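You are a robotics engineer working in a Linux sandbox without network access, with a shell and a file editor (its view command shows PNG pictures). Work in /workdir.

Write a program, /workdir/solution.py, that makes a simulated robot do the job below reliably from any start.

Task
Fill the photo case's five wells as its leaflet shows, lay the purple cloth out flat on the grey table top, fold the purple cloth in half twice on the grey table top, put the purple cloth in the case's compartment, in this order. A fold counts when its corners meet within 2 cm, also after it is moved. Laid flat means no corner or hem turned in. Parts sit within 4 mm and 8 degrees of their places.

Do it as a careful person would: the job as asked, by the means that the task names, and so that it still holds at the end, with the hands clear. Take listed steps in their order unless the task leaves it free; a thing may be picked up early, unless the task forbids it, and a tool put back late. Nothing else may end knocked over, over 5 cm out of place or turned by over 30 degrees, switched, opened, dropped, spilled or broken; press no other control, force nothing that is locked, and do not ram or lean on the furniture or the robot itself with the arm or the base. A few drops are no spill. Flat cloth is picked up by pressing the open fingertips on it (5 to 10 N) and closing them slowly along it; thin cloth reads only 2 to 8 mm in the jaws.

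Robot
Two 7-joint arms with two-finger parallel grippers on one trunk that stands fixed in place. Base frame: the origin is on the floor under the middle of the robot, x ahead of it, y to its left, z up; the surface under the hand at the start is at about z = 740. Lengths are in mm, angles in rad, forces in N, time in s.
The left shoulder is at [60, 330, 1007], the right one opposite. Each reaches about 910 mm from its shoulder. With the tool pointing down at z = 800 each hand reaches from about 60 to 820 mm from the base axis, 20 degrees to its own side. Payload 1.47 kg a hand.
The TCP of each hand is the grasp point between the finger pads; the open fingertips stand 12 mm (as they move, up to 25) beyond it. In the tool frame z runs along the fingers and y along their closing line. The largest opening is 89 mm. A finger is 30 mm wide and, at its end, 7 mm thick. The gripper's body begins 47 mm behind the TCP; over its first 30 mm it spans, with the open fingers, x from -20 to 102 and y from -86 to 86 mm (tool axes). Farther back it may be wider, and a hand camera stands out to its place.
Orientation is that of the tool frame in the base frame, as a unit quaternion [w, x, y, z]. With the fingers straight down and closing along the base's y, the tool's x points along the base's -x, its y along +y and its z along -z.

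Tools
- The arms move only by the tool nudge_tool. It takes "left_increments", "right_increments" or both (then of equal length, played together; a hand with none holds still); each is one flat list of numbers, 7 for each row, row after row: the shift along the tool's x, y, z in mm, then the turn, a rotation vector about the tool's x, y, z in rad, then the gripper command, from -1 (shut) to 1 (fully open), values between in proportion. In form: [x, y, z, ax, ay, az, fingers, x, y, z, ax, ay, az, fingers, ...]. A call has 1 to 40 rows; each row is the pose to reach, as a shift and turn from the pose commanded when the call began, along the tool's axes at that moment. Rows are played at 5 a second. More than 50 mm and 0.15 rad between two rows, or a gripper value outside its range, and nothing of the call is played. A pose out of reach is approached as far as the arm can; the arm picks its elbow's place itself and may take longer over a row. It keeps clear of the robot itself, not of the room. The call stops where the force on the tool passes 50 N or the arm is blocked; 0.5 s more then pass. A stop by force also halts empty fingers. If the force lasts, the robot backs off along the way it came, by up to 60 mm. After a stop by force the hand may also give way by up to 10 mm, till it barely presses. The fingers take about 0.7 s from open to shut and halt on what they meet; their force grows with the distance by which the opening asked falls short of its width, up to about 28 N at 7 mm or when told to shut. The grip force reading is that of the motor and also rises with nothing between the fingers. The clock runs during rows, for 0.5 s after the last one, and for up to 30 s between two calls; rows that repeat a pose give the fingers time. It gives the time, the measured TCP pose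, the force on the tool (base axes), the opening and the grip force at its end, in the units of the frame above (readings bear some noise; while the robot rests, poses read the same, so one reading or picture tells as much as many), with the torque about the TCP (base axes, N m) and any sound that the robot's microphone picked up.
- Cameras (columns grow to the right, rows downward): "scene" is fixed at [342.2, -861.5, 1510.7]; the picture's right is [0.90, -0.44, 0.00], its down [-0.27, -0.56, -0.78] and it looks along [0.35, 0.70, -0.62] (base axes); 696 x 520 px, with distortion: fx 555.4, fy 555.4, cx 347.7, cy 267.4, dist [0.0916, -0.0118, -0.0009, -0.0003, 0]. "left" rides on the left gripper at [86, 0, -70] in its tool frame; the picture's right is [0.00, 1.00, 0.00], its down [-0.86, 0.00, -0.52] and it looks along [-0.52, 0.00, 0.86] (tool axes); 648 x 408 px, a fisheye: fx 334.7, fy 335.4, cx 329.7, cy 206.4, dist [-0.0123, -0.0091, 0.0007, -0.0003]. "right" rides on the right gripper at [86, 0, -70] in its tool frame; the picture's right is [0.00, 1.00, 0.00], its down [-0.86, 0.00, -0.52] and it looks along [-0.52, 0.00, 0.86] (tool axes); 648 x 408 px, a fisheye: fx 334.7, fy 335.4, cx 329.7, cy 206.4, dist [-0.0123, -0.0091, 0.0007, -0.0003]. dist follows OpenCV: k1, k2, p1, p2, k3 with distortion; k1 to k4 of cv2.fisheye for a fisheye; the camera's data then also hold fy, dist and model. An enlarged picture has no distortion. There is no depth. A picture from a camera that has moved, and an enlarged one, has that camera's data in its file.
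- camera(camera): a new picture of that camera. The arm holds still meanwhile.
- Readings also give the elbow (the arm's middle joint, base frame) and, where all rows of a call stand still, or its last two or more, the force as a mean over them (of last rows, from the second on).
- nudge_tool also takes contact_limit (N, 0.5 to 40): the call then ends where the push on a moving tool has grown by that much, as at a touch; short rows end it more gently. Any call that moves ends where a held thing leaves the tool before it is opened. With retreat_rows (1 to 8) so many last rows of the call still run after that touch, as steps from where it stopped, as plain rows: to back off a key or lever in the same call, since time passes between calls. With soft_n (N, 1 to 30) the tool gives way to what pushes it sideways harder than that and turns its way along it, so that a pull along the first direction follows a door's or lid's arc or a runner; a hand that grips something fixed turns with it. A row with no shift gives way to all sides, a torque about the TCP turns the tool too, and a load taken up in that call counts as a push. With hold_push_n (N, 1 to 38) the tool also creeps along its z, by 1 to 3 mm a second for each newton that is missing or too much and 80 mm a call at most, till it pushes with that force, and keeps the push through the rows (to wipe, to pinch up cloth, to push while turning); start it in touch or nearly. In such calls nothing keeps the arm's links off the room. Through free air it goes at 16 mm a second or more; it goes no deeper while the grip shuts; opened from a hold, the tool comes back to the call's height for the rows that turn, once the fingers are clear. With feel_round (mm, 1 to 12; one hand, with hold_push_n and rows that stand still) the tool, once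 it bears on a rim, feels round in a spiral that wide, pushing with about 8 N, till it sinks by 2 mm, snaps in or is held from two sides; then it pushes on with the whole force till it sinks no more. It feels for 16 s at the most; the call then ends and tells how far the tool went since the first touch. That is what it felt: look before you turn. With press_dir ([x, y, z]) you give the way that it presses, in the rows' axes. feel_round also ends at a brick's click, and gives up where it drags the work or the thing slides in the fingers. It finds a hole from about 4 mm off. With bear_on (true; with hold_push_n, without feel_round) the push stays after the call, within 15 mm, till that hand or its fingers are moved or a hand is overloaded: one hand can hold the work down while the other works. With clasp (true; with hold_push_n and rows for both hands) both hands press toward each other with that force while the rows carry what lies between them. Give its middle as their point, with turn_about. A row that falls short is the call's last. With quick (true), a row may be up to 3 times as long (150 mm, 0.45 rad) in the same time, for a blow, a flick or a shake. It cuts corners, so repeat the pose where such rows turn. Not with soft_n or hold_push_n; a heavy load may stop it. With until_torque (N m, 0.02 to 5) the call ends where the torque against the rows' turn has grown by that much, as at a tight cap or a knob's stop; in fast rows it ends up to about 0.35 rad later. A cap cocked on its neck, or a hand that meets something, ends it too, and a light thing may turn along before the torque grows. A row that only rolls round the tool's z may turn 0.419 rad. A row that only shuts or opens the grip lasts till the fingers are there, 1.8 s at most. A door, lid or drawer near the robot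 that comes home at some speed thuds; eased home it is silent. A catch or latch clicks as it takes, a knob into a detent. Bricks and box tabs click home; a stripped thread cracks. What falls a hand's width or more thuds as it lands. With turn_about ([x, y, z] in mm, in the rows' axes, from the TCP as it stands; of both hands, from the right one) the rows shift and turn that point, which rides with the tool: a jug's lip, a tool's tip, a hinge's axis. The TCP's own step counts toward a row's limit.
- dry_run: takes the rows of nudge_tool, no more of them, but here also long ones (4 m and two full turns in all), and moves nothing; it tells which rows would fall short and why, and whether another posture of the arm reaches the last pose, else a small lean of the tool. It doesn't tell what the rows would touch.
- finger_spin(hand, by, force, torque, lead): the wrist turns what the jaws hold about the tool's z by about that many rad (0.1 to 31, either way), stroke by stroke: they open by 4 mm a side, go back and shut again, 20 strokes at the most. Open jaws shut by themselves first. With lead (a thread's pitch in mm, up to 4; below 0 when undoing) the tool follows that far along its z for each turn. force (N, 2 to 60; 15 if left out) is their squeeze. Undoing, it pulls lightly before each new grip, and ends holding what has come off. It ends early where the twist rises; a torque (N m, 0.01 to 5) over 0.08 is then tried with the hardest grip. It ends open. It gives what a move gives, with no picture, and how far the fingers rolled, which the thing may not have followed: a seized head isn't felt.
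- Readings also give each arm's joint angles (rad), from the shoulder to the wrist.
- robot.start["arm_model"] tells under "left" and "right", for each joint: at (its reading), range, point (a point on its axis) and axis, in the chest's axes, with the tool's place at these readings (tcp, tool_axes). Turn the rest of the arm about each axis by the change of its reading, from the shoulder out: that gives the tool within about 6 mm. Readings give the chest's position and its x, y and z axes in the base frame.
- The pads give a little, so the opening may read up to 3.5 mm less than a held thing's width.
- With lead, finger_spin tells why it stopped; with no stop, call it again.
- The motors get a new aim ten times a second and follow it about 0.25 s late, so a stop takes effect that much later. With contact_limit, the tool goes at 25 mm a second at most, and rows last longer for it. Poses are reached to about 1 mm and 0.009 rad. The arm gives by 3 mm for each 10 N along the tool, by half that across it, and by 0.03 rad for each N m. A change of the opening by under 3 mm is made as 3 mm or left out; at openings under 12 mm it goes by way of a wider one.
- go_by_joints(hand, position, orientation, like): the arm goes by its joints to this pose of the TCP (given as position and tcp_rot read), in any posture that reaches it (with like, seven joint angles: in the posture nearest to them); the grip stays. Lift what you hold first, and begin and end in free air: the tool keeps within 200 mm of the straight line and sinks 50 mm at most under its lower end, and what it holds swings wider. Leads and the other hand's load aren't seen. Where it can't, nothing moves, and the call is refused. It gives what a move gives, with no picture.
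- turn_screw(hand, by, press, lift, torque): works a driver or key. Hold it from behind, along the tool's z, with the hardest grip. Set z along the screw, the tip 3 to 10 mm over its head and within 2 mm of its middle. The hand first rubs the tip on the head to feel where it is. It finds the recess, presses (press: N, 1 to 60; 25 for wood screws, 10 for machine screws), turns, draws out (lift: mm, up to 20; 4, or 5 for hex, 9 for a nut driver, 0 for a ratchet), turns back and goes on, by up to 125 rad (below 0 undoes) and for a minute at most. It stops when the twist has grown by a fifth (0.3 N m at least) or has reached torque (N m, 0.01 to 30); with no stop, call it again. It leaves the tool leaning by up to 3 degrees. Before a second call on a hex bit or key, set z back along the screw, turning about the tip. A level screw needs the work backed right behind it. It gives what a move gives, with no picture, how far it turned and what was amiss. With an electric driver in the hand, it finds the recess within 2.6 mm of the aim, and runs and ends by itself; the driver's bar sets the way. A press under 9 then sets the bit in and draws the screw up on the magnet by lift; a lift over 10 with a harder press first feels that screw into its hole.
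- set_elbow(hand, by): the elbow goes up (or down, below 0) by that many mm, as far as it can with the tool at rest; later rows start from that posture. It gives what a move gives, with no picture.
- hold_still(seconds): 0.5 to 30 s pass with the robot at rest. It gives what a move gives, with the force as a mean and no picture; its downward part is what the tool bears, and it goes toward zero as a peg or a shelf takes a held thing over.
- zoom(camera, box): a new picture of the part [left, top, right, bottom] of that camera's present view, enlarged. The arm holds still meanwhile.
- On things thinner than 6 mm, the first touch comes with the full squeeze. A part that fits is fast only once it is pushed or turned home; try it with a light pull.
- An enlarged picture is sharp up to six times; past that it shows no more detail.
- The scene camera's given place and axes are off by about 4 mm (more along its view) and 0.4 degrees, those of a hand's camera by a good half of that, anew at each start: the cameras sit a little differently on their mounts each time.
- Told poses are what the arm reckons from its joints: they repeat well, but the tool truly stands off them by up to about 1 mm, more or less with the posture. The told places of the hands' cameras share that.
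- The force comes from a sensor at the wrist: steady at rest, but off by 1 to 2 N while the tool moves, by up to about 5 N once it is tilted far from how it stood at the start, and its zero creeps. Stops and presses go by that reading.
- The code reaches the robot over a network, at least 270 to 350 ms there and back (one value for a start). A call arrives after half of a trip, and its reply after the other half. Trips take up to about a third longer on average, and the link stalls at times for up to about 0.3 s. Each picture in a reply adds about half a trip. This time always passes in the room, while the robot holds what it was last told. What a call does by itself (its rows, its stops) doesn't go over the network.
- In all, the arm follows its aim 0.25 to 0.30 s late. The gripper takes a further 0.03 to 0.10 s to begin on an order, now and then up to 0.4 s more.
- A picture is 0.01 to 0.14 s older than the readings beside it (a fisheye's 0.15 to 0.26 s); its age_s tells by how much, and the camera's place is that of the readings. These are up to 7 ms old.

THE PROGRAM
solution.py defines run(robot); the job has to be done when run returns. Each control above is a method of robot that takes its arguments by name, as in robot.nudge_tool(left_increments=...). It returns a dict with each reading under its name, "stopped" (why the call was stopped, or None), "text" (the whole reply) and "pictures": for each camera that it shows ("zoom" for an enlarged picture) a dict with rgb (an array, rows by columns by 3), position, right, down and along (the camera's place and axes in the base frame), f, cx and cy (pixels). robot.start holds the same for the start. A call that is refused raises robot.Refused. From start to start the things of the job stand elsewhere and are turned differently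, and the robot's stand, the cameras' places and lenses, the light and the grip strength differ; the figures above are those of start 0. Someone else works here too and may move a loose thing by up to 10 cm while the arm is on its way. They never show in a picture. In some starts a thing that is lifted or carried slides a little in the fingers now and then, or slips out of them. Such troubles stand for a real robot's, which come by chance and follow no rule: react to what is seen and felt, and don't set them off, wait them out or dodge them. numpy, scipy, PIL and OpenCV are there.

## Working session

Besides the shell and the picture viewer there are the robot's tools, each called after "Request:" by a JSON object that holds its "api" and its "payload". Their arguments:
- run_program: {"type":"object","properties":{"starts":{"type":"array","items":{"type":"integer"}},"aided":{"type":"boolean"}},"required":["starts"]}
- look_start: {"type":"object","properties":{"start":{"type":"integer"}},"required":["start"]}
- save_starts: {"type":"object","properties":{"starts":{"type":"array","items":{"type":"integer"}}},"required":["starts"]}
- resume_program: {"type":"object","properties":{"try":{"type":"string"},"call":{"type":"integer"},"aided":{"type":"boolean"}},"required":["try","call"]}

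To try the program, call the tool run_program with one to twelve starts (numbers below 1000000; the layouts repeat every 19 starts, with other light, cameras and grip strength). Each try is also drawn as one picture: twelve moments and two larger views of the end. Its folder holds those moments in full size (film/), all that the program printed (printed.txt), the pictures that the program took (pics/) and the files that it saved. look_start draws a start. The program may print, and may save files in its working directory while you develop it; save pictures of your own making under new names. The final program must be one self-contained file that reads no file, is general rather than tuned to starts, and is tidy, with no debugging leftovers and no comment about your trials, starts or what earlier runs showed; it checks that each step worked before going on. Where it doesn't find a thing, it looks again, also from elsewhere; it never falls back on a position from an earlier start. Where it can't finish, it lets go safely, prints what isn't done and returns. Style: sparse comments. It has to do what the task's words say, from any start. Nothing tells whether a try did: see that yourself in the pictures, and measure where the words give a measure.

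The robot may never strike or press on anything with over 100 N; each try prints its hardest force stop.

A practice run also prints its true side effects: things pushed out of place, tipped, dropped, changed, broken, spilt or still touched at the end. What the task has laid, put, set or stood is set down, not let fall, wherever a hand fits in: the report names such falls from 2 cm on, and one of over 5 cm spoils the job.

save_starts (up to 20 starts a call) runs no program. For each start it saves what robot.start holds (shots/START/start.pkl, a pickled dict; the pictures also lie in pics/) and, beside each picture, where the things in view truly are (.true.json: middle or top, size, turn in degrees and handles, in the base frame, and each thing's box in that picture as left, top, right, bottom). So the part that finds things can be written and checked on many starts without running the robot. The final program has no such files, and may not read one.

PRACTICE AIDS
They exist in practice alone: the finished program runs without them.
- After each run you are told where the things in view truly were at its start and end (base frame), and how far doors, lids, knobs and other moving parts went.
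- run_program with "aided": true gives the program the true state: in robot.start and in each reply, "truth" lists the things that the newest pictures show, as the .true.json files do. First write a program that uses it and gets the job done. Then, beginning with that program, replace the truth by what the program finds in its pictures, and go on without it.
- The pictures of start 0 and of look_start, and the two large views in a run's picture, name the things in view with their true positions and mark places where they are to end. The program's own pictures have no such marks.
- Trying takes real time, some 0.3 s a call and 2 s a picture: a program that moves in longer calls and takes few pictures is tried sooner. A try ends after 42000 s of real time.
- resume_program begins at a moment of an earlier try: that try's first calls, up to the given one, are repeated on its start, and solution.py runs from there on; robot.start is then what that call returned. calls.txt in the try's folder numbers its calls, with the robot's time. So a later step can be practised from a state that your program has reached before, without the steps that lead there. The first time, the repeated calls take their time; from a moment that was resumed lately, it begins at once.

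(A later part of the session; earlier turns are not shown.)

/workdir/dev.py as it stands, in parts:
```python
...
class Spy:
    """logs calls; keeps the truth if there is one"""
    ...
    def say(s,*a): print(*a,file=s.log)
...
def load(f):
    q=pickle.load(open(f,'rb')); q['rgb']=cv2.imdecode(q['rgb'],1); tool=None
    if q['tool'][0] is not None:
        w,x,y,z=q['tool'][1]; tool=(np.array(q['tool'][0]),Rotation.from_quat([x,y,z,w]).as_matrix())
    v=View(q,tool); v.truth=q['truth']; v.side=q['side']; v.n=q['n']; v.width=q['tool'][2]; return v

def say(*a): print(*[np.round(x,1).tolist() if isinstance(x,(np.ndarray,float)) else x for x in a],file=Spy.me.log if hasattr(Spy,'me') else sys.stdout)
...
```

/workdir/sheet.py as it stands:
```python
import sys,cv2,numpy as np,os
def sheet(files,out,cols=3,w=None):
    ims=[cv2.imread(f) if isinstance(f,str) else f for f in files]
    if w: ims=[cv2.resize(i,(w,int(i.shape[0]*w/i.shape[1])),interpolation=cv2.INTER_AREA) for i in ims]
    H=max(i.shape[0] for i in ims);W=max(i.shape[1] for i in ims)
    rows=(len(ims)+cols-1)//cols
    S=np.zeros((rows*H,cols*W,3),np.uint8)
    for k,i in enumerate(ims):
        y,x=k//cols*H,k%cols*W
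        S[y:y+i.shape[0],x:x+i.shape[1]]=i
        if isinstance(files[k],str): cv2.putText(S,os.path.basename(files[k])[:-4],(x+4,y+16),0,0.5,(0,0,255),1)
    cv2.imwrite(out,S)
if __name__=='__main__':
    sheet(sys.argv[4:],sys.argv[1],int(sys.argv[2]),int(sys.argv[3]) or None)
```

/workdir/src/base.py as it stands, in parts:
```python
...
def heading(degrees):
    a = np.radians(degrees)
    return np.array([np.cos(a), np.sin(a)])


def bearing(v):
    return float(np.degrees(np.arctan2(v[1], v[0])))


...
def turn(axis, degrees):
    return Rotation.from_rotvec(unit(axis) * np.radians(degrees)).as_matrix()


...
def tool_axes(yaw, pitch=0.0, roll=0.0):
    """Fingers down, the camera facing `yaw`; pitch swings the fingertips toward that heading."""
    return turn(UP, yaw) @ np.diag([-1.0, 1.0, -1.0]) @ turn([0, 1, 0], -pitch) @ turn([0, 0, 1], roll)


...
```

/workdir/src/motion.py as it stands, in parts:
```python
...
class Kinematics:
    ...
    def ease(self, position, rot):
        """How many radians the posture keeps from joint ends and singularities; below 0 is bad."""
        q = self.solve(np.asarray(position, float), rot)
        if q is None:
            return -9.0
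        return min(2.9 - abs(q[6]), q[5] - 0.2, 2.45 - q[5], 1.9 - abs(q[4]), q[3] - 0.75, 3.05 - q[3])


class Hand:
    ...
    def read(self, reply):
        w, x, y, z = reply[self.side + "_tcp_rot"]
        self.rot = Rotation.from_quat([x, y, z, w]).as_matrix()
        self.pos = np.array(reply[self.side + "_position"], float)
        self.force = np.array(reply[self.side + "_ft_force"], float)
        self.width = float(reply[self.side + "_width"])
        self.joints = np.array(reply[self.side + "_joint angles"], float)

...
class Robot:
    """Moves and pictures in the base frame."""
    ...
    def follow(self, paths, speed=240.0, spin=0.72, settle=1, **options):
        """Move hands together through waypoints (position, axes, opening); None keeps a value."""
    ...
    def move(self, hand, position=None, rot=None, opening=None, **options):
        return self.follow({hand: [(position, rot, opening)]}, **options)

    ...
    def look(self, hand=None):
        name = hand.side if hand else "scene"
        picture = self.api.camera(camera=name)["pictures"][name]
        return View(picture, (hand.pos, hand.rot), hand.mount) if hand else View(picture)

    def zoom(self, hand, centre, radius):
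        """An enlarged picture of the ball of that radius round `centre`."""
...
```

```bash
cd /workdir && cat src/motion.py && cat dev.py && cat exp.py && cat solution.py
```

```text
# ---------------------------------------------------------------- motion

class Kinematics:
    """One arm, solved for the posture with its elbow straight up."""

    FREE = [0, 1, 3, 4, 5]

    def __init__(self, model, chest):
        self.rest = np.array(model["at"], float)
        self.points = np.array(model["point"], float) + chest
        self.axes = np.array([unit(a) for a in model["axis"]])
        self.tcp = np.array(model["tcp"], float) + chest
        self.tool = np.array(model["tool_axes"], float).T
        self.shoulder = self.points[0]
        self.roll_sense = np.sign(self.axes[6] @ self.tool[:, 2])

    def forward(self, joints):
        turns = Rotation.from_rotvec(self.axes * (joints - self.rest)[:, None]).as_matrix()
        rot, shift = np.eye(3), np.zeros(3)
        points, axes = np.zeros((7, 3)), np.zeros((7, 3))
        for i in range(7):
            points[i], axes[i] = rot @ self.points[i] + shift, rot @ self.axes[i]
            rot = rot @ turns[i]
            shift = points[i] - rot @ self.points[i]
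        return rot @ self.tcp + shift, rot @ self.tool, points, axes

    def solve(self, position, rot):
        wrist = position - 240 * rot[:, 2] - self.shoulder
        joints = np.array([np.arctan2(wrist[1], wrist[0]) * self.axes[0, 2], 0, 0, 2.0, 0, 1.2, 0])
        for _ in range(40):
            tcp, tool, points, axes = self.forward(joints)
            error = np.r_[(position - tcp) / 300, np.cross(tool[:, 2], rot[:, 2])]
            if norm(error) < 2e-3:
                roll = np.arctan2(rot[:, 0] @ tool[:, 1], rot[:, 0] @ tool[:, 0])
                joints[6] = roll * self.roll_sense
                return joints
            swing = axes - np.outer(axes @ tool[:, 2], tool[:, 2])
            jacobian = np.c_[np.cross(axes, tcp - points) / 300, swing][self.FREE].T
            step = np.linalg.solve(jacobian.T @ jacobian + 2e-3 * np.eye(5), jacobian.T @ error)
            joints[self.FREE] += step * min(1.0, 0.4 / max(np.abs(step).max(), 1e-9))
        return None

    def ease(self, position, rot):
        """How many radians the posture keeps from joint ends and singularities; below 0 is bad."""
        q = self.solve(np.asarray(position, float), rot)
        if q is None:
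            return -9.0
        return min(2.9 - abs(q[6]), q[5] - 0.2, 2.45 - q[5], 1.9 - abs(q[4]), q[3] - 0.75, 3.05 - q[3])


class Hand:
    def __init__(self, side, start):
        self.side = side
        self.kin = Kinematics(start["arm_model"][side], np.array(start["chest position"]))
        self.mount = np.zeros(6)
        self.lens = start["pictures"][side]
        self.read(start)
        self.opening = self.width

    def read(self, reply):
        w, x, y, z = reply[self.side + "_tcp_rot"]
        self.rot = Rotation.from_quat([x, y, z, w]).as_matrix()
        self.pos = np.array(reply[self.side + "_position"], float)
        self.force = np.array(reply[self.side + "_ft_force"], float)
        self.width = float(reply[self.side + "_width"])
        self.joints = np.array(reply[self.side + "_joint angles"], float)

    def viewpoint(self):
        """The camera as it stands now, for aiming; it holds no present picture."""
        axes = self.rot @ turn([0, 1, 0], -CAMERA_PITCH)
        return View(dict(self.lens, position=self.pos + self.rot @ CAMERA_IN_TOOL,
                         right=axes[:, 1], down=-axes[:, 0], along=axes[:, 2]))

    def leaning(self, tip, yaw, most=60):
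        """A pose with the shut fingertips at `tip`, leaning away from the shoulder no more than reach needs."""
        axis = at(left_of(self.kin.shoulder - tip), 0)
        for lean in range(0, most + 1, 10):
            rot = turn(axis, lean) @ tool_axes(yaw)
            position = tip - tip_length(0) * rot[:, 2] + UP * (15 * abs(rot[2, 0]) + 7 * abs(rot[2, 1]))
            if self.kin.ease(position, rot) > 0:
                return position, rot
        return None

    def turn_between(self, roll_now, rot_from, position, rot_to):
        """Split a turn into a swing of the tool's z and the roll that stays off the wrist's stop."""
        axis = np.cross(rot_from[:, 2], rot_to[:, 2])
        swing = unit(axis) * np.arctan2(norm(axis), rot_from[:, 2] @ rot_to[:, 2])
        swung = Rotation.from_rotvec(swing).as_matrix() @ rot_from
        roll = np.arctan2(rot_to[:, 0] @ swung[:, 1], rot_to[:, 0] @ swung[:, 0])
        sense = self.kin.roll_sense
        goal = self.kin.solve(position, rot_to) if abs(roll) > 0.15 else None
        if goal is not None:
            roll += 2 * np.pi * np.round((sense * (goal[6] - roll_now) - roll) / (2 * np.pi))
        return swing, roll, roll_now + sense * roll


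class Robot:
    """Moves and pictures in the base frame."""

    def __init__(self, api):
        self.api = api
        self.left, self.right = Hand("left", api.start), Hand("right", api.start)
        self.stopped = None
        self.fell_short = False

    def other(self, hand):
        return self.left if hand is self.right else self.right

    def note(self, reply):
        self.left.read(reply)
        self.right.read(reply)
        self.stopped = reply["stopped"]
        self.fell_short = "out of reach" in reply["text"]

    def play(self, tracks, **options):
        """Play rows of (position, axes, opening) per hand; False if a call was cut short."""
        count = len(next(iter(tracks.values())))
        first = 0
        while first < count:
            rows, last = {hand: [] for hand in tracks}, first
            while last < min(count, first + 40):
                steps = {hand: np.r_[hand.rot.T @ (track[last][0] - hand.pos),
                                     Rotation.from_matrix(hand.rot.T @ track[last][1]).as_rotvec(),
                                     np.clip(2 * track[last][2] / MAX_OPENING - 1, -1, 1)]
                         for hand, track in tracks.items()}
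                if max(norm(step[3:6]) for step in steps.values()) > 2.9:
                    break
                for hand, step in steps.items():
                    rows[hand] += np.round(step, 5).tolist()
                    hand.opening = tracks[hand][last][2]
                last += 1
            self.note(self.api.nudge_tool(**{h.side + "_increments": r for h, r in rows.items()}, **options))
            if self.stopped or self.fell_short:
                return False
            first = last
        return True

    def follow(self, paths, speed=240.0, spin=0.72, settle=1, **options):
        """Move hands together through waypoints (position, axes, opening); None keeps a value."""
        tracks = {hand: [] for hand in paths}
        state = {hand: (hand.pos, hand.rot, hand.opening, hand.joints[6]) for hand in paths}
        for index in range(len(next(iter(paths.values())))):
            legs, count = {}, 1
            for hand, path in paths.items():
                pos, rot, opening, wrist = state[hand]
                goal = [old if new is None else new for old, new in zip(state[hand], path[index])]
                shift = np.asarray(goal[0], float) - pos
                swing, roll, wrist = hand.turn_between(wrist, rot, pos + shift, goal[1])
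                legs[hand] = (pos, shift, rot, swing, roll, opening, goal[2] - opening)
                state[hand] = (pos + shift, goal[1], goal[2], wrist)
                count = max(count, int(np.ceil(5 * max(norm(shift) / speed, np.hypot(norm(swing), roll) / spin))))
            for hand, (pos, shift, rot, swing, roll, opening, spread) in legs.items():
                for s in np.arange(1, count + 1) / count:
                    axes = Rotation.from_rotvec(swing * s).as_matrix() @ rot @ turn(UP, np.degrees(roll * s))
                    tracks[hand].append((pos + shift * s, axes, opening + spread * s))
        for track in tracks.values():
            track += track[-1:] * settle
        return self.play(tracks, **options)

    def move(self, hand, position=None, rot=None, opening=None, **options):
        return self.follow({hand: [(position, rot, opening)]}, **options)

    def grip(self, hands, opening, rows=1, settle=1, **options):
        tracks = {hand: [(hand.pos, hand.rot, hand.opening + (opening - hand.opening) * min(1, i / rows))
                         for i in range(1, rows + settle + 1)] for hand in hands}
        return self.play(tracks, **options)

    def look(self, hand=None):
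        name = hand.side if hand else "scene"
        picture = self.api.camera(camera=name)["pictures"][name]
        return View(picture, (hand.pos, hand.rot), hand.mount) if hand else View(picture)

    def zoom(self, hand, centre, radius):
        """An enlarged picture of the ball of that radius round `centre`."""
        aim = hand.viewpoint()
        ring = [centre + radius * (aim.axes[:, :2] @ heading(a)) for a in range(0, 360, 45)]
        pixels, size = aim.project(ring), np.array(aim.rgb.shape[1::-1])
        low = np.clip(pixels.min(0), 0, size - 40)
        box = np.r_[low, np.clip(pixels.max(0), low + 39, size - 1)]
        picture = self.api.zoom(camera=hand.side, box=np.round(box).tolist())["pictures"]["zoom"]
        return View(picture, (hand.pos, hand.rot), hand.mount)
"""helpers for experiments"""
import sys,time,pickle,os,json
for _f in open('/workdir/src/ORDER').read().split(): exec(compile(open(f'/workdir/src/{_f}.py').read(),_f+'.py','exec'))
class Spy:
    """logs calls; keeps the truth if there is one"""
    def __init__(s,api):
        Spy.me=s; s._a=api; s.start=dict(api.start); s.Refused=api.Refused; s.n=0; s.truth={}; s.pics=[]; s.state=s.start
        s.no=int(os.getcwd().split('start')[-1]); s0=f'/workdir/v/start{s.no}.pkl'
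        if s.start.get('t')==0: pickle.dump(s.start,open(s0,'wb'))
        else:
            s0=pickle.load(open(s0,'rb')); s.start['arm_model']=s0['arm_model']; s.start['pictures']=s0['pictures']
        s.log=open('log.txt','w',buffering=1); s._t(s.start); s.t0=time.time()
        if 'left_position' not in s.start: s.start.update({k:v for k,v in s.hold_still(seconds=0.5).items() if k!='pictures'})
    def _t(s,r):
        for t in r.get('truth') or []: s.truth[t['name']]=t
    def say(s,*a): print(*a,file=s.log)
    def __getattr__(s,name):
        def call(**kw):
            t=time.time(); r=getattr(s._a,name)(**kw); s.n+=1; s._t(r)
            opts={k:(len(v)//7 if k.endswith('increments') else np.round(v).tolist() if k=='box' else v) for k,v in kw.items()}
            line=f"[{s.n}] {name} {opts} real={time.time()-t:.1f}/{time.time()-s.t0:.0f}".replace('_increments','').replace("'",'').replace('nudge_tool ','')
            if 'left_position' in r:
                s.state=r
                line+=f" t={r['t']}"
                for h in ('left','right'):
                    if h+'_increments' in kw or kw.get('hand')==h: line+=f" {h[0].upper()}{r[h+'_position']} F{r[h+'_ft_force']} w{r[h+'_width']} q{np.round(r[h+'_joint angles'],1).tolist()}".replace(', ',',')
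                extra=[l for l in r['text'].split('\n') if not l.startswith(('left_','right_','t:','chest','left joints','right joints'))]
                if extra: line+=' !! '+str(extra)[:170]
            elif name=='dry_run': line+=r['text']
            for c,p in r.get('pictures',{}).items():
                side=kw.get('camera'); q=dict(p); q['rgb']=cv2.imencode('.png',p['rgb'])[1]
                q.update(n=s.n,side=side,truth=dict(s.truth),tool=[s.state.get(f'{side}_{k}') for k in ('position','tcp_rot','width')])
                os.makedirs('pk',exist_ok=True); pickle.dump(q,open(f'pk/{s.n:03d}.pkl','wb'))
            s.say(line)
            return r
        return call
    def cloth(s):
        t=s.truth['purple cloth']; s.say('   cloth',{k:v for k,v in t.items() if k not in('name','corners')}); return np.array(t['own_corners'])
def cam_pose(cam_at,yaw,pitch):
    R=tool_axes(yaw,pitch); return np.array(cam_at,float)-R@CAMERA_IN_TOOL,R
def load(f):
    q=pickle.load(open(f,'rb')); q['rgb']=cv2.imdecode(q['rgb'],1); tool=None
    if q['tool'][0] is not None:
        w,x,y,z=q['tool'][1]; tool=(np.array(q['tool'][0]),Rotation.from_quat([x,y,z,w]).as_matrix())
    v=View(q,tool); v.truth=q['truth']; v.side=q['side']; v.n=q['n']; v.width=q['tool'][2]; return v

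def say(*a): print(*[np.round(x,1).tolist() if isinstance(x,(np.ndarray,float)) else x for x in a],file=Spy.me.log if hasattr(Spy,'me') else sys.stdout)
class TrueRoom:
    def __init__(s,x):
        sys.path.insert(0,'/workdir'); T={}
        for c in ['scene','left','right']:
            for t in json.load(open(f'/workdir/shots/{x.no%19}/pics/000_{c}.true.json'))['things']: T[t['name']]=t
        s.table=Box(T['grey table top']['top'],0,787,910); c=T['orange photo case']; s.case=Box(c['centre'],c['yaw']+90,336,216,766); s.cloth=np.array(T['purple cloth']['centre'][:2])
exec(open('/workdir/dev.py').read())
def variant():
    L=open('/workdir/v/queue').read().split('\n'); open('/workdir/v/queue','w').write('\n'.join(L[1:])); say('VARIANT',L[0]); return eval(L[0])
def tcp(xy,h,rot,w=0): return at(xy,740+h+14*abs(rot[2,0]))-tip_length(w)*rot[:,2]
def pinch2(b,T,w,F=8,step=7):
    b.follow({h:[(tcp(p,70,R,w),R,w)] for h,(p,R) in T.items()},settle=0)
    b.follow({h:[(tcp(p,z,R,w),R,w) for z in (30,10,4,1,-1)] for h,(p,R) in T.items()},speed=150)
    b.play({h:[(h.pos,h.rot,o) for o in list(np.linspace(w,13,5))+[0,0]] for h in T},hold_push_n=F)
def closeup(b,h): return b.zoom(h,h.pos+25*h.rot[:,2],55)
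def overview(b,c,r=230):
    L,R=b.left,b.right; y=bearing(L.rot[:,1])-90; y=np.clip(round((y%360)/90)*90,90,270)
    p,Q=cam_pose(at(c-30*heading(y),1150),y,-15)
    b.follow({L:[(p,Q,89)],R:[([400,-230,950],tool_axes(bearing(R.rot[:,1])-90),None)]}); b.zoom(L,at(c,740),r); return b.api.cloth()
exec(open('/workdir/exp.py').read())
def run(robot):
    x=Spy(robot); b=Robot(x); L,R=b.left,b.right; V=variant()
    C=x.cloth()[:,:2]; src={L:C[2],R:C[3]}; dst={L:C[1]+[0,10],R:C[0]-[0,10]}
    d=unit(C[1]+C[0]-C[2]-C[3]); e={L:unit(C[3]-C[2]),R:unit(C[2]-C[3])}
    T={h:(src[h]+V['a']*d+V['b']*e[h],tool_axes(V['yaw'][i],V.get('p0',0))) for i,h in enumerate((L,R))}
    pinch2(b,T,V['w'])
    paths={}
    for i,h in enumerate((L,R)):
        p0=T[h][0]; p1=dst[h]-V['a1']*d+V['b']*e[h]; paths[h]=[]
        for s in np.linspace(0,1,9)[1:]:
            Q=tool_axes(V['yaw'][i]+V['dy'][i]*s,V.get('p0',0)*(1-s)+V.get('p1',0)*s)
            paths[h].append((tcp(p0+(p1-p0)*(1-np.cos(np.pi*s))/2+e[h]*V.get('inw',0)*s,4+115*np.sin(np.pi*s),Q),Q,None))
    b.follow({h:p[:5] for h,p in paths.items()},speed=150,settle=0); b.look(L); x.cloth()
    b.follow({h:p[5:] for h,p in paths.items()},speed=150,settle=0); closeup(b,L); x.cloth()
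    b.grip([L,R],V.get('ro',45),rows=2,settle=0)
    b.follow({h:[(h.pos+at(d*V['wipe'],2),None,None),(h.pos+at(d*V['wipe'],70),None,None)] for h in (L,R)},settle=0,speed=100)
    overview(b,np.array([420,150]))
```

```bash
cd /workdir && cat src/clothsee.py && cat src/cloth.py
```

```text
# ---------------------------------------------------------------- seeing the cloth

CLOTH_SIDE = 340.0


def purple(rgb):
    log = np.log(cv2.GaussianBlur(rgb, (0, 0), 0.8).astype(np.float32) + 8)
    return (log[..., 2] - log[..., 1] > 0.2) & (log[..., 0] - log[..., 1] > 0.06)


def fit_line(points):
    middle = points.mean(0)
    return middle, np.linalg.svd(points - middle, full_matrices=False)[2][0]


def crossing(first, second):
    steps = np.linalg.lstsq(np.array([first[1], -second[1]]).T, second[0] - first[0], rcond=None)[0]
    return first[0] + steps[0] * first[1]


class Tip:
    """A point of the cloth's outline that juts out; `flaw` is near 0 for a crisp right angle."""

    def __init__(self, outline, index):
        self.index = index
        around = np.take(outline, np.arange(index - 35, index + 36), axis=0, mode="wrap")
        before, after = fit_line(around[:24]), fit_line(around[-24:])
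        sides = [line[1] * np.sign(line[1] @ (line[0] - outline[index])) for line in (before, after)]
        self.out = -unit(unit(around[15] - around[35]) + unit(around[55] - around[35]))
        self.xy = around[27 + np.argmax(around[27:44] @ self.out)]
        self.ideal = crossing(before, after)
        self.blunt = min(norm(self.ideal - self.xy), 40.0)
        self.flaw = max(self.blunt - 3, 0) / 10 + min(max(abs(angle_between(*sides) - 90) - 6, 0) / 15, 3)


class Silhouette:
    def __init__(self, top):
        self.top = top
        mask = cv2.morphologyEx(purple(top.rgb).astype(np.uint8), cv2.MORPH_CLOSE, disc(3))
        self.mask = ndimage.binary_fill_holes(largest_blob(mask))
        self.area = float(self.mask.sum())
        if self.area < 4000:
            return
        self.points = top.xy[self.mask]
        self.centre = self.points.mean(0)
        ring = max(cv2.findContours(self.mask.astype(np.uint8), cv2.RETR_EXTERNAL, cv2.CHAIN_APPROX_NONE)[0], key=len)
        ring = ndimage.gaussian_filter1d(ring[:, 0] + top.low, 1.0, axis=0, mode="wrap")
        length = np.r_[0, np.cumsum(np.linalg.norm(np.diff(ring, axis=0), axis=1))]
        marks = np.arange(0, length[-1], 2.0)
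        self.outline = np.c_[np.interp(marks, length, ring[:, 0]), np.interp(marks, length, ring[:, 1])][::-1]

    def tips(self):
        back, ahead = (np.roll(self.outline, k, 0) - self.outline for k in (20, -20))
        inner = np.arctan2(ahead[:, 0] * back[:, 1] - ahead[:, 1] * back[:, 0], (ahead * back).sum(1)) % (2 * np.pi)
        sharpest = inner == ndimage.minimum_filter1d(inner, 41, mode="wrap")
        return [Tip(self.outline, i) for i in np.flatnonzero(sharpest & (inner < np.radians(145)))]

    def bulge(self, first, second):
        """How far the outline strays from the straight line between two tips, counter-clockwise."""
        arc = np.roll(self.outline, -first.index, 0)[:(second.index - first.index) % len(self.outline)]
        return float(np.abs((arc - first.xy) @ left_of(unit(second.xy - first.xy))).max())


# ---------------------------------------------------------------- handling the cloth

PINCH_OPENING = 38.0
PINCH_FORCE = 7.5
PINCH_INSET = 23.0
RUN_UP = 90.0


class Pinch:
    """A way for a hand to pinch the cloth at `xy`, raising a ridge along `out`."""

    def __init__(self, hand, xy, out, yaw, pitch):
        self.hand, self.xy, self.out, self.yaw, self.pitch = hand, xy, out, yaw, pitch
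        self.rot = tool_axes(yaw, pitch)

    def tcp(self, height):
        heel = self.rot[:, 0] * np.sign(self.rot[2, 0]) * (self.pitch != 0)
        return at(self.xy + 6 * heel[:2], TABLE_Z + height + 14 * heel[2]) - tip_length(PINCH_OPENING) * self.rot[:, 2]


class ClothWork:
    def __init__(self, robot, room):
        self.robot, self.room = robot, room
        self.where = room.cloth

    # ---- looking

    def rest(self, hand):
        if hand is self.robot.right:
            return np.array([400.0, -200.0, 1000.0])
        return np.array([400.0, 350.0, 1050.0])

    def survey(self):
        robot, left, right = self.robot, self.robot.left, self.robot.right
        poses = []
        for yaw in range(0, 360, 30):
            for shift in (0, 100, 200):
                eye = at(self.where - 30 * heading(yaw) + shift * unit(left.kin.shoulder[:2] - self.where), 1240)
                rot = tool_axes(yaw, -15)
                swing = np.cross(unit(at(30 * heading(yaw), -500)), unit(at(self.where, TABLE_Z) - eye))
                rot = Rotation.from_rotvec(swing).as_matrix() @ rot
                position = eye - rot @ CAMERA_IN_TOOL
                if left.kin.ease(position, rot) > 0:
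                    poses.append((shift / 50 + abs(left.kin.solve(position, rot)[6] - left.joints[6]), position, rot))
        _, position, rot = min(poses, key=lambda pose: pose[0])
        yaw = bearing(right.rot[:, 1]) - 90
        yaw = min((y for y in range(-300, 0, 30)), key=lambda y: abs(wrap(y - yaw)))
        robot.follow({left: [(position, rot, MAX_OPENING)], right: [(self.rest(right), tool_axes(yaw), None)]})
        view = robot.zoom(left, at(self.where, TABLE_Z), 290)
        shape = Silhouette(TopView(view, self.where - 350, self.where + 350, TABLE_Z + 2))
        self.where = shape.centre
        say("  survey", shape.centre, shape.area / CLOTH_SIDE ** 2 * 100, [(t.xy.round().tolist(), round(t.flaw, 1)) for t in shape.tips()])
        Spy.me.cloth()
        return shape

    # ---- planning

    def pinches(self, hand, xy, out):
        """The ways to pinch there, each with its cost."""
        found = []
        if self.room.table.gap(xy) > -12 or self.room.case.gap(xy) < 32:
            return found
        for flip in (0, 180):
            for cost, skew, pitch in sorted((abs(s) / 30 + abs(p) / 20, s, p)
                                            for s in (0, -20, 20, -45, 45) for p in (0, -12, 12, -25, 25)):
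                pinch = Pinch(hand, xy, out, bearing(out) + flip + skew, pitch)
                if hand.kin.ease(pinch.tcp(0), pinch.rot) > 0:
                    found.append((cost, pinch))
                    break
        return found

    def site(self, drag, span, depth):
        """Where a cloth of that span and depth can be laid by dragging it along the heading `drag`."""
        room = self.room
        grid = np.stack(np.meshgrid(np.arange(300, 750, 5.0), np.arange(-50, 450, 5.0)), -1).reshape(-1, 1, 2)
        sheet = Box([0, 0], drag, depth, span)
        swept = Box(-RUN_UP / 2 * heading(drag), drag, depth + RUN_UP, span)
        corners = grid + sheet.corners()
        from_left = np.linalg.norm(corners - self.robot.left.kin.shoulder[:2], axis=2)
        from_right = np.sort(np.linalg.norm(corners - self.robot.right.kin.shoulder[:2], axis=2), axis=1)
        on_table = -room.table.gap(corners).max(1)
        off_case = room.case.gap(grid + swept.outline()).min(1)
        cost = ((np.maximum(25 - on_table, 0) / 20) ** 2 + (np.maximum(35 - off_case, 0) / 20) ** 2
                + (np.maximum(room.table.gap(grid + swept.corners()).max(1), 0) / 70) ** 2
                + (np.maximum(245 - from_left.min(1), 0) / 30) ** 2
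                + (np.maximum(from_left.max(1) - 680, 0) / 60) ** 2
                + (np.maximum(from_right[:, :3] - 650, 0) ** 2).sum(1) / 120 ** 2)
        best = np.argmin(cost)
        return cost[best], grid[best, 0]

    def lay_path(self, pinches, drag, centre, span, depth):
        """Poses of both hands, hanging and laid, or None if one is out of reach."""
        ahead = heading(drag)
        line = unit(pinches[0].xy - pinches[1].xy)
        across = left_of(ahead) * np.sign(left_of(ahead) @ [0.3, 1])
        path = {}
        for pinch, side in zip(pinches, (1, -1)):
            splay = wrap(bearing(ahead + side * across) - bearing(side * across))
            yaw = (pinch.yaw + wrap(bearing(across) - bearing(line))
                   + splay - wrap(bearing(pinch.out) - bearing(side * line)))
            end = centre + ahead * (depth / 2 - 16) + side * across * span / 2
            tips = [at(end - ahead * (depth - 16 + RUN_UP) * s, TABLE_Z + 3 + (depth + 10) * s) for s in (1, 0.5, 0)]
            poses = [pinch.hand.leaning(tip, yaw) for tip in tips]
            if any(pose is None for pose in poses):
                return None
            rolls = [pinch.hand.kin.solve(*pose)[6] for pose in [(pinch.tcp(0), pinch.rot)] + poses]
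            expected = -np.radians(yaw - pinch.yaw) * pinch.hand.kin.roll_sense
            if abs(rolls[1] - rolls[0] - expected) > 2.5 or np.abs(np.diff(rolls[1:])).max() > 2.5:
                return None
            path[pinch.hand] = poses
        return path

    def plan_spread(self, shape):
        robot, tips, pairs = self.robot, shape.tips(), []
        for first in tips:
            for second in tips:
                length = norm(first.xy - second.xy)
                if length < 170:
                    continue
                miss = (length - CLOTH_SIDE - 8) / 10 if length > CLOTH_SIDE + 8 else max(CLOTH_SIDE - 10 - length, 0) / 30
                pairs.append((min(miss, 6) + 0.6 * (first.flaw + second.flaw) + min(shape.bulge(first, second) / 15, 4),
                              first, second))
        sites = {drag: self.site(drag, CLOTH_SIDE, CLOTH_SIDE) for drag in (0, -15, 15, 180, 165, 195)}
        best = (np.inf, None)
        for cost, first, second in sorted(pairs, key=lambda pair: pair[0])[:8]:
            if cost >= best[0]:
                break
            outward = -left_of(second.xy - first.xy)
            ends = sorted((first, second), key=lambda tip: -tip.xy @ [0.6, 1])
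            facing = np.sign(left_of(outward) @ (ends[0].xy - ends[1].xy))
            ways = [self.pinches(hand, tip.xy - PINCH_INSET * tip.out, tip.out)
                    for hand, tip in zip((robot.left, robot.right), ends)]
            for left_cost, left in ways[0]:
                for right_cost, right in ways[1]:
                    for drag, (site_cost, centre) in sites.items():
                        total = cost + left_cost + right_cost + site_cost + 1.0 * (facing * heading(drag)[0] < 0)
                        total += 0.1 * sum(abs(p.hand.kin.solve(p.tcp(0), p.rot)[6] - p.hand.joints[6]) for p in (left, right))
                        cameras = [p.xy - 86 * heading(p.yaw) for p in (left, right)]
                        if min(norm(a - b) for a in (left.xy, cameras[0]) for b in (right.xy, cameras[1])) < 140:
                            continue
                        if total < best[0] and self.lay_path((left, right), drag, centre, CLOTH_SIDE - 32, CLOTH_SIDE):
                            best = (total, ((left, right), drag, centre))
        if best[1]:
            say("  plan", best[0], [(p.xy.round().tolist(), round(p.yaw), p.pitch) for p in best[1][0]], best[1][1], best[1][2])
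        return best[1]

    # ---- moving

    def pinch(self, pinches):
        robot, hands = self.robot, [p.hand for p in pinches]
        if not robot.follow({p.hand: [(p.tcp(90), p.rot, PINCH_OPENING)] for p in pinches}, settle=0):
            return False
        zero = {hand: hand.force[2] for hand in hands}
        robot.follow({p.hand: [(p.tcp(h), p.rot, None) for h in (30, 10, 4, 1, -1)] for p in pinches}, speed=150)
        tracks = {}
        for hand in hands:
            level = hand.pos + UP * np.clip(0.3 * (hand.force[2] - zero[hand] - PINCH_FORCE), -3, 12)
            tracks[hand] = [(level, hand.rot, PINCH_OPENING * s) for s in (1, 0.83, 0.66, 0.5, 0.33, 0, 0)]
        robot.play(tracks)
        return all(hand.width > 0.6 for hand in hands)

    def release(self, hands):
        self.robot.grip(hands, PINCH_OPENING, rows=2, settle=0)
        self.robot.follow({hand: [(hand.pos + UP * h, None, None) for h in (10, 100)] for hand in hands}, settle=0)

    def spread(self, pinches, drag, centre):
        robot, hands = self.robot, [p.hand for p in pinches]
        if not self.pinch(pinches):
            return self.release(hands)
        span = norm(pinches[0].xy - pinches[1].xy) - 15
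        path = self.lay_path(pinches, drag, centre, span, CLOTH_SIDE)
        if path is None:
            return self.release(hands)
        inward = at((self.where - (pinches[0].xy + pinches[1].xy) / 2) * 0.5, 150)
        robot.follow({h: [(h.pos + inward, None, None), (*path[h][0], None)] for h in hands}, settle=0)
        apart = unit(at(hands[0].pos - hands[1].pos, 0)) * (450 - span) / 2
        robot.follow({h: [(h.pos + apart * side, None, None)] for h, side in zip(hands, (1, -1))},
                     speed=25, settle=0, contact_limit=3.5)
        ends = [h.pos + tip_length(0) * h.rot[:, 2] for h in hands]
        span = norm(ends[0] - ends[1]) - 8
        say("  span", span)
        Spy.me.cloth()
        path = self.lay_path(pinches, drag, centre, span, CLOTH_SIDE) or path
        robot.follow({h: [(*pose, None) for pose in path[h][1:]] for h in hands}, speed=170, settle=0)
        self.release(hands)
        self.where = centre

    def draw_out(self, shape):
        """Hang the cloth from the left hand and lay it out long, where both hands reach it."""
        robot, hand = self.robot, self.robot.left
        ways = [(cost + 0.3 * tip.flaw - norm(tip.xy - shape.centre) / 50, pinch) for tip in shape.tips()
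                for cost, pinch in self.pinches(hand, tip.xy - PINCH_INSET * tip.out, tip.out)]
        pinch = min(ways, key=lambda way: way[0])[1]
        if not self.pinch([pinch]):
            return self.release([hand])
        centre = self.site(0, CLOTH_SIDE, CLOTH_SIDE)[1]
        ahead = heading(50)
        yaw = np.clip(pinch.yaw % 360, 60, 270)
        tips = [at(shape.centre, TABLE_Z + 250), at(centre - 200 * ahead, TABLE_Z + 440), at(centre + 200 * ahead, TABLE_Z + 5)]
        robot.follow({hand: [(*hand.leaning(tip, yaw), None) for tip in tips]}, settle=0)
        self.release([hand])
        self.where = centre

    def is_flat(self, shape):
        tips = shape.tips()
        return shape.area > 0.95 * CLOTH_SIDE ** 2 and len(tips) == 4 and max(tip.blunt for tip in tips) < 8

    def flatten(self):
        for _ in range(4):
            shape = self.survey()
            if self.is_flat(shape):
                return shape
            plan = self.plan_spread(shape)
            if plan:
                self.spread(*plan)
            else:
                self.draw_out(shape)
        self.survey()
        raise GiveUp("the cloth does not lie flat")
```

```bash
cd /workdir && cat runs/011_start8/log.txt | cut -c1-420; tail -5 runs/011_start8/calls.txt; ls runs; cat last.py pk.py; cat truth.py
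```

```text
VARIANT dict(a=18,b=20,w=50,yaw=(90,270),dy=(0,0),a1=55,wipe=60,ro=30)
   cloth {'centre': [492.0, 153.0, 742.0], 'top_z': 753.0, 'own_corners': [[324.0, -17.0, 745.0], [312.0, 305.0, 741.0], [651.0, 328.0, 741.0], [664.0, -9.0, 741.0]], 'lies_open': 0.95}
[1] {left: 20, right: 20} real=9.1/9 t=137.1 L[619.7,288.1,860.9] F[-0.2,0.3,-0.4] w54.8 q[-0.8,0.8,1.2,1.7,-0.8,1.2,-0.7] R[622.5,-8.6,848.5] F[0.3,0.1,-0.1] w49.5 q[0.7,0.8,-0.3,1.3,0.2,1.1,-1.1]
[2] {left: 2, right: 2} real=2.2/11 t=138.6 L[634.7,307.4,833.5] F[-0.2,0.1,-0.2] w50.5 q[-0.9,0.9,1.2,1.7,-0.9,1.2,-1.0] R[645.4,10.1,832.8] F[0.4,0.3,-0.5] w49.5 q[0.7,0.9,-0.3,1.1,0.2,1.1,-1.2]
[3] {left: 7, right: 7} real=7.0/18 t=140.8 L[634.5,307.2,763.4] F[-0.7,0.5,3.9] w50.8 q[-0.8,1.0,1.1,1.7,-1.0,1.1,-0.9] R[646.5,10.7,764.0] F[-0.2,-0.1,3.0] w50.0 q[0.7,1.0,-0.3,1.2,0.2,1.0,-1.2]
[4] {left: 7, right: 7, hold_push_n: 8} real=65.6/84 t=149.3 L[635.8,306.0,765.2] F[-0.1,0.6,8.5] w2.5 q[-0.8,1.0,1.1,1.7,-1.0,1.1,-0.9] R[648.0,11.9,766.0] F[-0.2,-0.7,7.9] w3.2 q[0.7,1.0,-0.3,1.2,0.2,1.0,-1.2]
[5] {left: 10, right: 10} real=20.9/105 t=152.2 L[448.6,301.8,871.3] F[-0.4,-0.2,-0.2] w2.5 q[-1.6,0.7,1.8,2.4,-0.8,1.1,-0.9] R[458.9,-2.2,868.6] F[0.0,0.4,-0.5] w2.5 q[0.9,0.3,-0.3,2.0,0.1,0.9,-1.0]
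[6] camera {camera: left} real=3.8/109
   cloth {'centre': [440.0, 150.0, 769.0], 'top_z': 863.0, 'own_corners': [[338.0, -22.0, 743.0], [327.0, 312.0, 741.0], [449.0, 321.0, 846.0], [460.0, -21.0, 845.0]], 'lies_open': 0.5}
[7] {left: 6, right: 6} real=17.6/126 t=154.8 L[367.1,297.6,769.2] F[0.2,0.6,-0.3] w2.5 q[-1.7,0.7,1.6,2.7,-1.1,0.8,-0.7] R[377.9,-4.3,769.3] F[0.3,0.0,-0.3] w2.5 q[1.0,0.3,-0.2,2.3,0.2,0.5,-0.9]
[8] zoom {camera: left, box: [194.0, 127.0, 466.0, 395.0]} real=4.4/131
   cloth {'centre': [420.0, 149.0, 742.0], 'top_z': 762.0, 'own_corners': [[337.0, -22.0, 742.0], [327.0, 312.0, 741.0], [368.0, 317.0, 744.0], [378.0, -23.0, 746.0]], 'lies_open': 0.5}
[9] {left: 2, right: 2} real=19.8/151 t=157.0 L[367.4,297.4,769.7] F[0.0,0.4,-0.6] w30.5 q[-1.7,0.7,1.6,2.7,-1.1,0.8,-0.7] R[377.9,-4.5,769.5] F[0.3,-0.2,-0.3] w30.5 q[1.0,0.3,-0.2,2.3,0.2,0.5,-0.9]
[10] {left: 8, right: 8} real=19.2/170 t=159.5 L[307.8,294.8,840.2] F[-0.5,0.0,-0.6] w30.5 q[-2.1,1.0,2.1,2.9,-0.9,1.1,-0.7] R[317.7,-6.7,839.7] F[0.4,0.0,-0.5] w30.5 q[1.1,0.0,-0.2,2.4,0.0,0.7,-0.7]
[11] {left: 7, right: 7} real=4.9/175 t=161.9 L[421.2,184.5,1059.3] F[0.1,-0.1,-0.4] w88.8 q[-1.6,0.8,2.2,2.2,-0.4,1.3,-0.8] R[400.1,-229.8,949.8] F[0.2,-0.1,-0.6] w30.5 q[0.9,-0.4,-0.5,2.5,-0.2,1.1,-1.1]
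[12] zoom {camera: left, box: [158.0, 0.0, 501.0, 323.0]} real=1.4/176
   cloth {'centre': [416.0, 149.0, 742.0], 'top_z': 760.0, 'own_corners': [[334.0, -21.0, 742.0], [326.0, 312.0, 741.0], [340.0, 316.0, 760.0], [339.0, -22.0, 749.0]], 'lies_open': 0.5}
50 155.1 s zoom
51 157.0 s nudge_tool
52 159.5 s nudge_tool
53 161.9 s nudge_tool
54 162.3 s zoom
002_start0
003_start0
004_start0
005_start13
005_start14
005_start2
005_start4
006_start4
007_start0
007_start1
007_start11
007_start13
007_start18
007_start2
007_start4
007_start6
007_start8
007_start9
008_start8
009_start8
010_start8
011_start8
012_start8
013_start8
014_start8
"""last.py N cols width: logs + pictures of the last N runs"""
import sys,glob,pickle,cv2,re
from sheet import sheet
ims=[]
for d in sorted(glob.glob('runs/*'))[-int(sys.argv[1]):]:
    print('\n'+d,end=' ')
    for l in open(d+'/log.txt'):
        if l.startswith('['):
            w=re.findall(r' w([0-9.]+)',l); F=[eval(f) for f in re.findall(r'F(\[.*?\])',l)]
            if w: print(l.split()[0]+'/'.join(w)+('F'+'/'.join(str(round(max(f,key=abs))) for f in F) if max(max(map(abs,f)) for f in F)>1.5 else ''),l[l.index('!!'):].strip() if '!!' in l and 'as was asked' not in l else '',end=' ')
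        elif 'own_corners' in l: print('\n   ',l[l.index("'top_z"):].strip().replace('.0','').replace("'",''))
        else: print(l.strip())
    for f in sorted(glob.glob(d+'/pk/*.pkl')):
        q=pickle.load(open(f,'rb')); im=cv2.imdecode(q['rgb'],1)[:,:,::-1].copy(); cv2.putText(im,f"{d[5:8]}:{q['n']} {q['side']}",(5,28),0,1,(0,0,255),2); ims.append(im)
sheet(ims,'v/a.png',int(sys.argv[2]),int(sys.argv[3]))
"""pk.py run cols width [n...]  -> v/a.png"""
import sys,glob,pickle,cv2
from sheet import sheet
d=sorted(glob.glob(f'runs/{sys.argv[1]}*'))[-1]
ns=[]
for a in sys.argv[4:]:
    ns+=list(range(int(a.split('-')[0]),int(a.split('-')[1])+1)) if '-' in a else [int(a)]
ims=[]
for f in sorted(glob.glob(d+'/pk/*.pkl')):
    if ns and int(f.split('/')[-1][:-4]) not in ns: continue
    q=pickle.load(open(f,'rb'))
    im=cv2.imdecode(q['rgb'],1)[:,:,::-1].copy(); cv2.putText(im,f"{q['n']} {q['side']}",(5,28),0,1,(0,0,255),2); ims.append(im)
sheet(ims,'v/a.png',int(sys.argv[2]),int(sys.argv[3]) or None); print(d,len(ims))
import json,pickle
def truth(s):
    T={}
    for c in ['scene','left','right']:
        for t in json.load(open(f'shots/{s}/pics/000_{c}.true.json'))['things']:
            T.setdefault((t['name'],str(t.get('centre',t.get('top')))),t)
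    return list(T.values())
if __name__=='__main__':
  for s in range(20):
    d=pickle.load(open(f'shots/{s}/start.pkl','rb'))
    print('==',s,d['left_position'],d['right_position'],d['chest position'],d['pictures']['scene']['position'])
    for t in truth(s):
        n=t['name']
        if 'cloth' in n: print('  ',n,t['centre'],t.get('top_z'),t.get('lies_open'))
        else: print('  ',n,[int(x) for x in t.get('centre',t.get('top'))],[int(x) for x in t.get('size',[])],t.get('yaw'),t.get('tilt') or '')
```

```bash
cd /workdir && python3 -c "
import json
d=json.load(open('shots/8/pics/000_scene.true.json'))
for k,v in d.items():
    if k!='things': print(k,v)
for t in d['things']: print(t)
"; ls runs/011_start8 runs/011_start8/*/
```

```text
time_s 0.0
{'name': 'orange photo case', 'centre': [563.0, -163.0, 753.0], 'size': [216.0, 336.0, 26.0], 'yaw': 89.0, 'tilt': 0, 'foot_top_z': [740.0, 766.0], 'box': [256, 255, 424, 416]}
{'name': 'puck light', 'centre': [625.0, -403.0, 765.0], 'size': [52.0, 52.0, 33.0], 'yaw': -148.0, 'tilt': 0, 'foot_top_z': [749.0, 782.0], 'box': [420, 373, 448, 403]}
{'name': 'macro lens', 'centre': [373.0, -375.0, 768.0], 'size': [38.0, 38.0, 38.0], 'yaw': -90.0, 'tilt': 0, 'foot_top_z': [749.0, 787.0], 'box': [317, 448, 339, 476]}
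{'name': 'ball head', 'centre': [455.0, -292.0, 766.0], 'size': [29.0, 29.0, 56.0], 'yaw': -69.0, 'tilt': 58, 'foot_top_z': [737.0, 795.0], 'box': [322, 387, 348, 416]}
{'name': 'putty pot', 'centre': [549.0, -375.0, 767.0], 'size': [34.0, 34.0, 36.0], 'yaw': -90.0, 'tilt': 0, 'foot_top_z': [749.0, 785.0], 'box': [388, 390, 406, 412]}
{'name': 'lens spray', 'centre': [597.0, -299.0, 762.0], 'size': [22.0, 22.0, 62.0], 'yaw': -177.0, 'tilt': 66, 'foot_top_z': [738.0, 786.0], 'box': [377, 347, 401, 375]}
{'name': 'purple cloth', 'centre': [420.0, 127.0, 758.0], 'corners': [[297.0, 87.0, 760.0], [348.0, 15.0, 763.0], [516.0, 219.0, 741.0], [458.0, 260.0, 741.0]], 'top_z': 797.0, 'own_corners': [[447.0, 248.0, 741.0], [481.0, 125.0, 741.0], [297.0, 87.0, 760.0], [389.0, 33.0, 790.0]], 'lies_open': 0.24, 'box': [167, 235, 225, 320]}
{'name': 'grey table top', 'top': [699.0, -10.0, 740.0], 'size': [910.0, 787.0], 'yaw': 90.0}
{'name': "case's compartment", 'top': [507.0, -162.0, 745.0], 'size': [208.0, 216.0], 'yaw': 89.0}
{'name': 'narrow plywood board', 'centre': [505.0, -375.0, 744.0], 'size': [80.0, 320.0, 9.0], 'yaw': -90.0, 'tilt': 0, 'foot_top_z': [740.0, 749.0], 'box': [303, 356, 451, 495]}
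runs/011_start8:
calls.txt
film
film.png
log.txt
pics
pk
printed.txt
solution.py

runs/011_start8/film/:
00_131s.png
01_131s.png
02_139s.png
03_139s.png
04_139s.png
05_149s.png
06_149s.png
07_160s.png
08_160s.png
09_160s.png
10_163s.png
11_163s.png

runs/011_start8/pics/:
060_zoom.json
060_zoom.png
068_left.json
068_left.png
070_zoom.json
070_zoom.png
075_zoom.json
075_zoom.png

runs/011_start8/pk/:
006.pkl
008.pkl
012.pkl
```

```bash
cd /workdir && python3 pk.py 011 3 1500
```

```text
runs/011_start8 3
```

View /workdir/v/a.png

```text
read_image /workdir/v/a.png failed: ret.returncode=1, ret.stderr=b'convert: the picture is 4500x1500 pixels; each side may be at most 4096\n'
```

View /workdir/runs/011_start8/film.png

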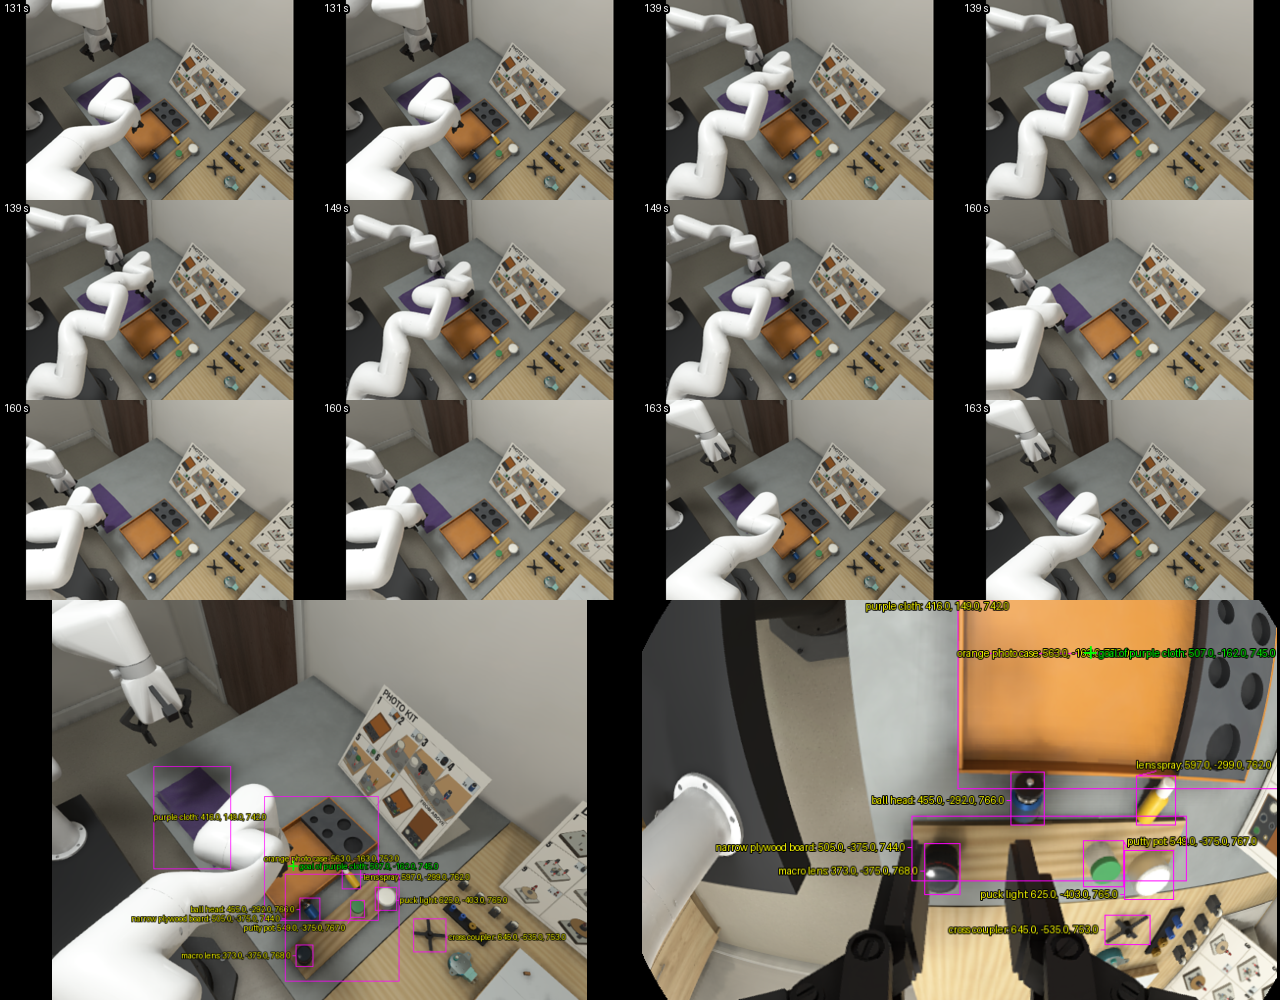

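```bash
cd /workdir
cp solution.py v/fold1_exp.py
cat > solution.py <<'E'
exec(open('/workdir/exp.py').read())
def aim(h,target,dist,yaw,pitch=0,off=15):
    R=tool_axes(yaw,pitch); d=R@turn([0,1,0],-off)[:,2]
    p=np.array(target,float)-d*dist-R@CAMERA_IN_TOOL
    return (p,R) if h.kin.ease(p,R)>0 else None
def run(robot):
    x=Spy(robot); b=Robot(x); L,R=b.left,b.right
    T={}
    for c in ['scene','left','right']:
        for t in json.load(open(f'/workdir/shots/{x.no%19}/pics/000_{c}.true.json'))['things']: T[t['name']]=t
    b.follow({L:[(*aim(L,[450,270,740],560,90,-15,20),89)],R:[(*aim(R,[470,-300,740],560,270,-15,20),89)]})
    b.look(L); b.look(R); b.look()
    b.zoom(R,np.array([370,-380,750]),170); b.zoom(R,np.array([590,-380,750]),170)
    T.update(x.truth)
    c=T['orange photo case']; foam=at(np.array(c['centre'][:2])-110*heading(c['yaw']+90),766)
    az=bearing(foam-R.kin.shoulder)
    for y in (-50,-140,-230,-310):
        P=aim(R,foam,290,az+y,-12,18)
        if P: b.move(R,*P); b.zoom(R,foam,115)
    for n in ('puck light','macro lens','ball head','putty pot','lens spray'):
        T.update(x.truth)
        p=np.array(T[n]['centre']); az=bearing(p-R.kin.shoulder); say(n)
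        for y in ((-150,-60) if n[0] in 'pb' else (-60,-150)):
            P=aim(R,p,200,az+y,0,22)
            if P: b.move(R,*P); b.zoom(R,p,55)
E
```

```text
(no output)
```

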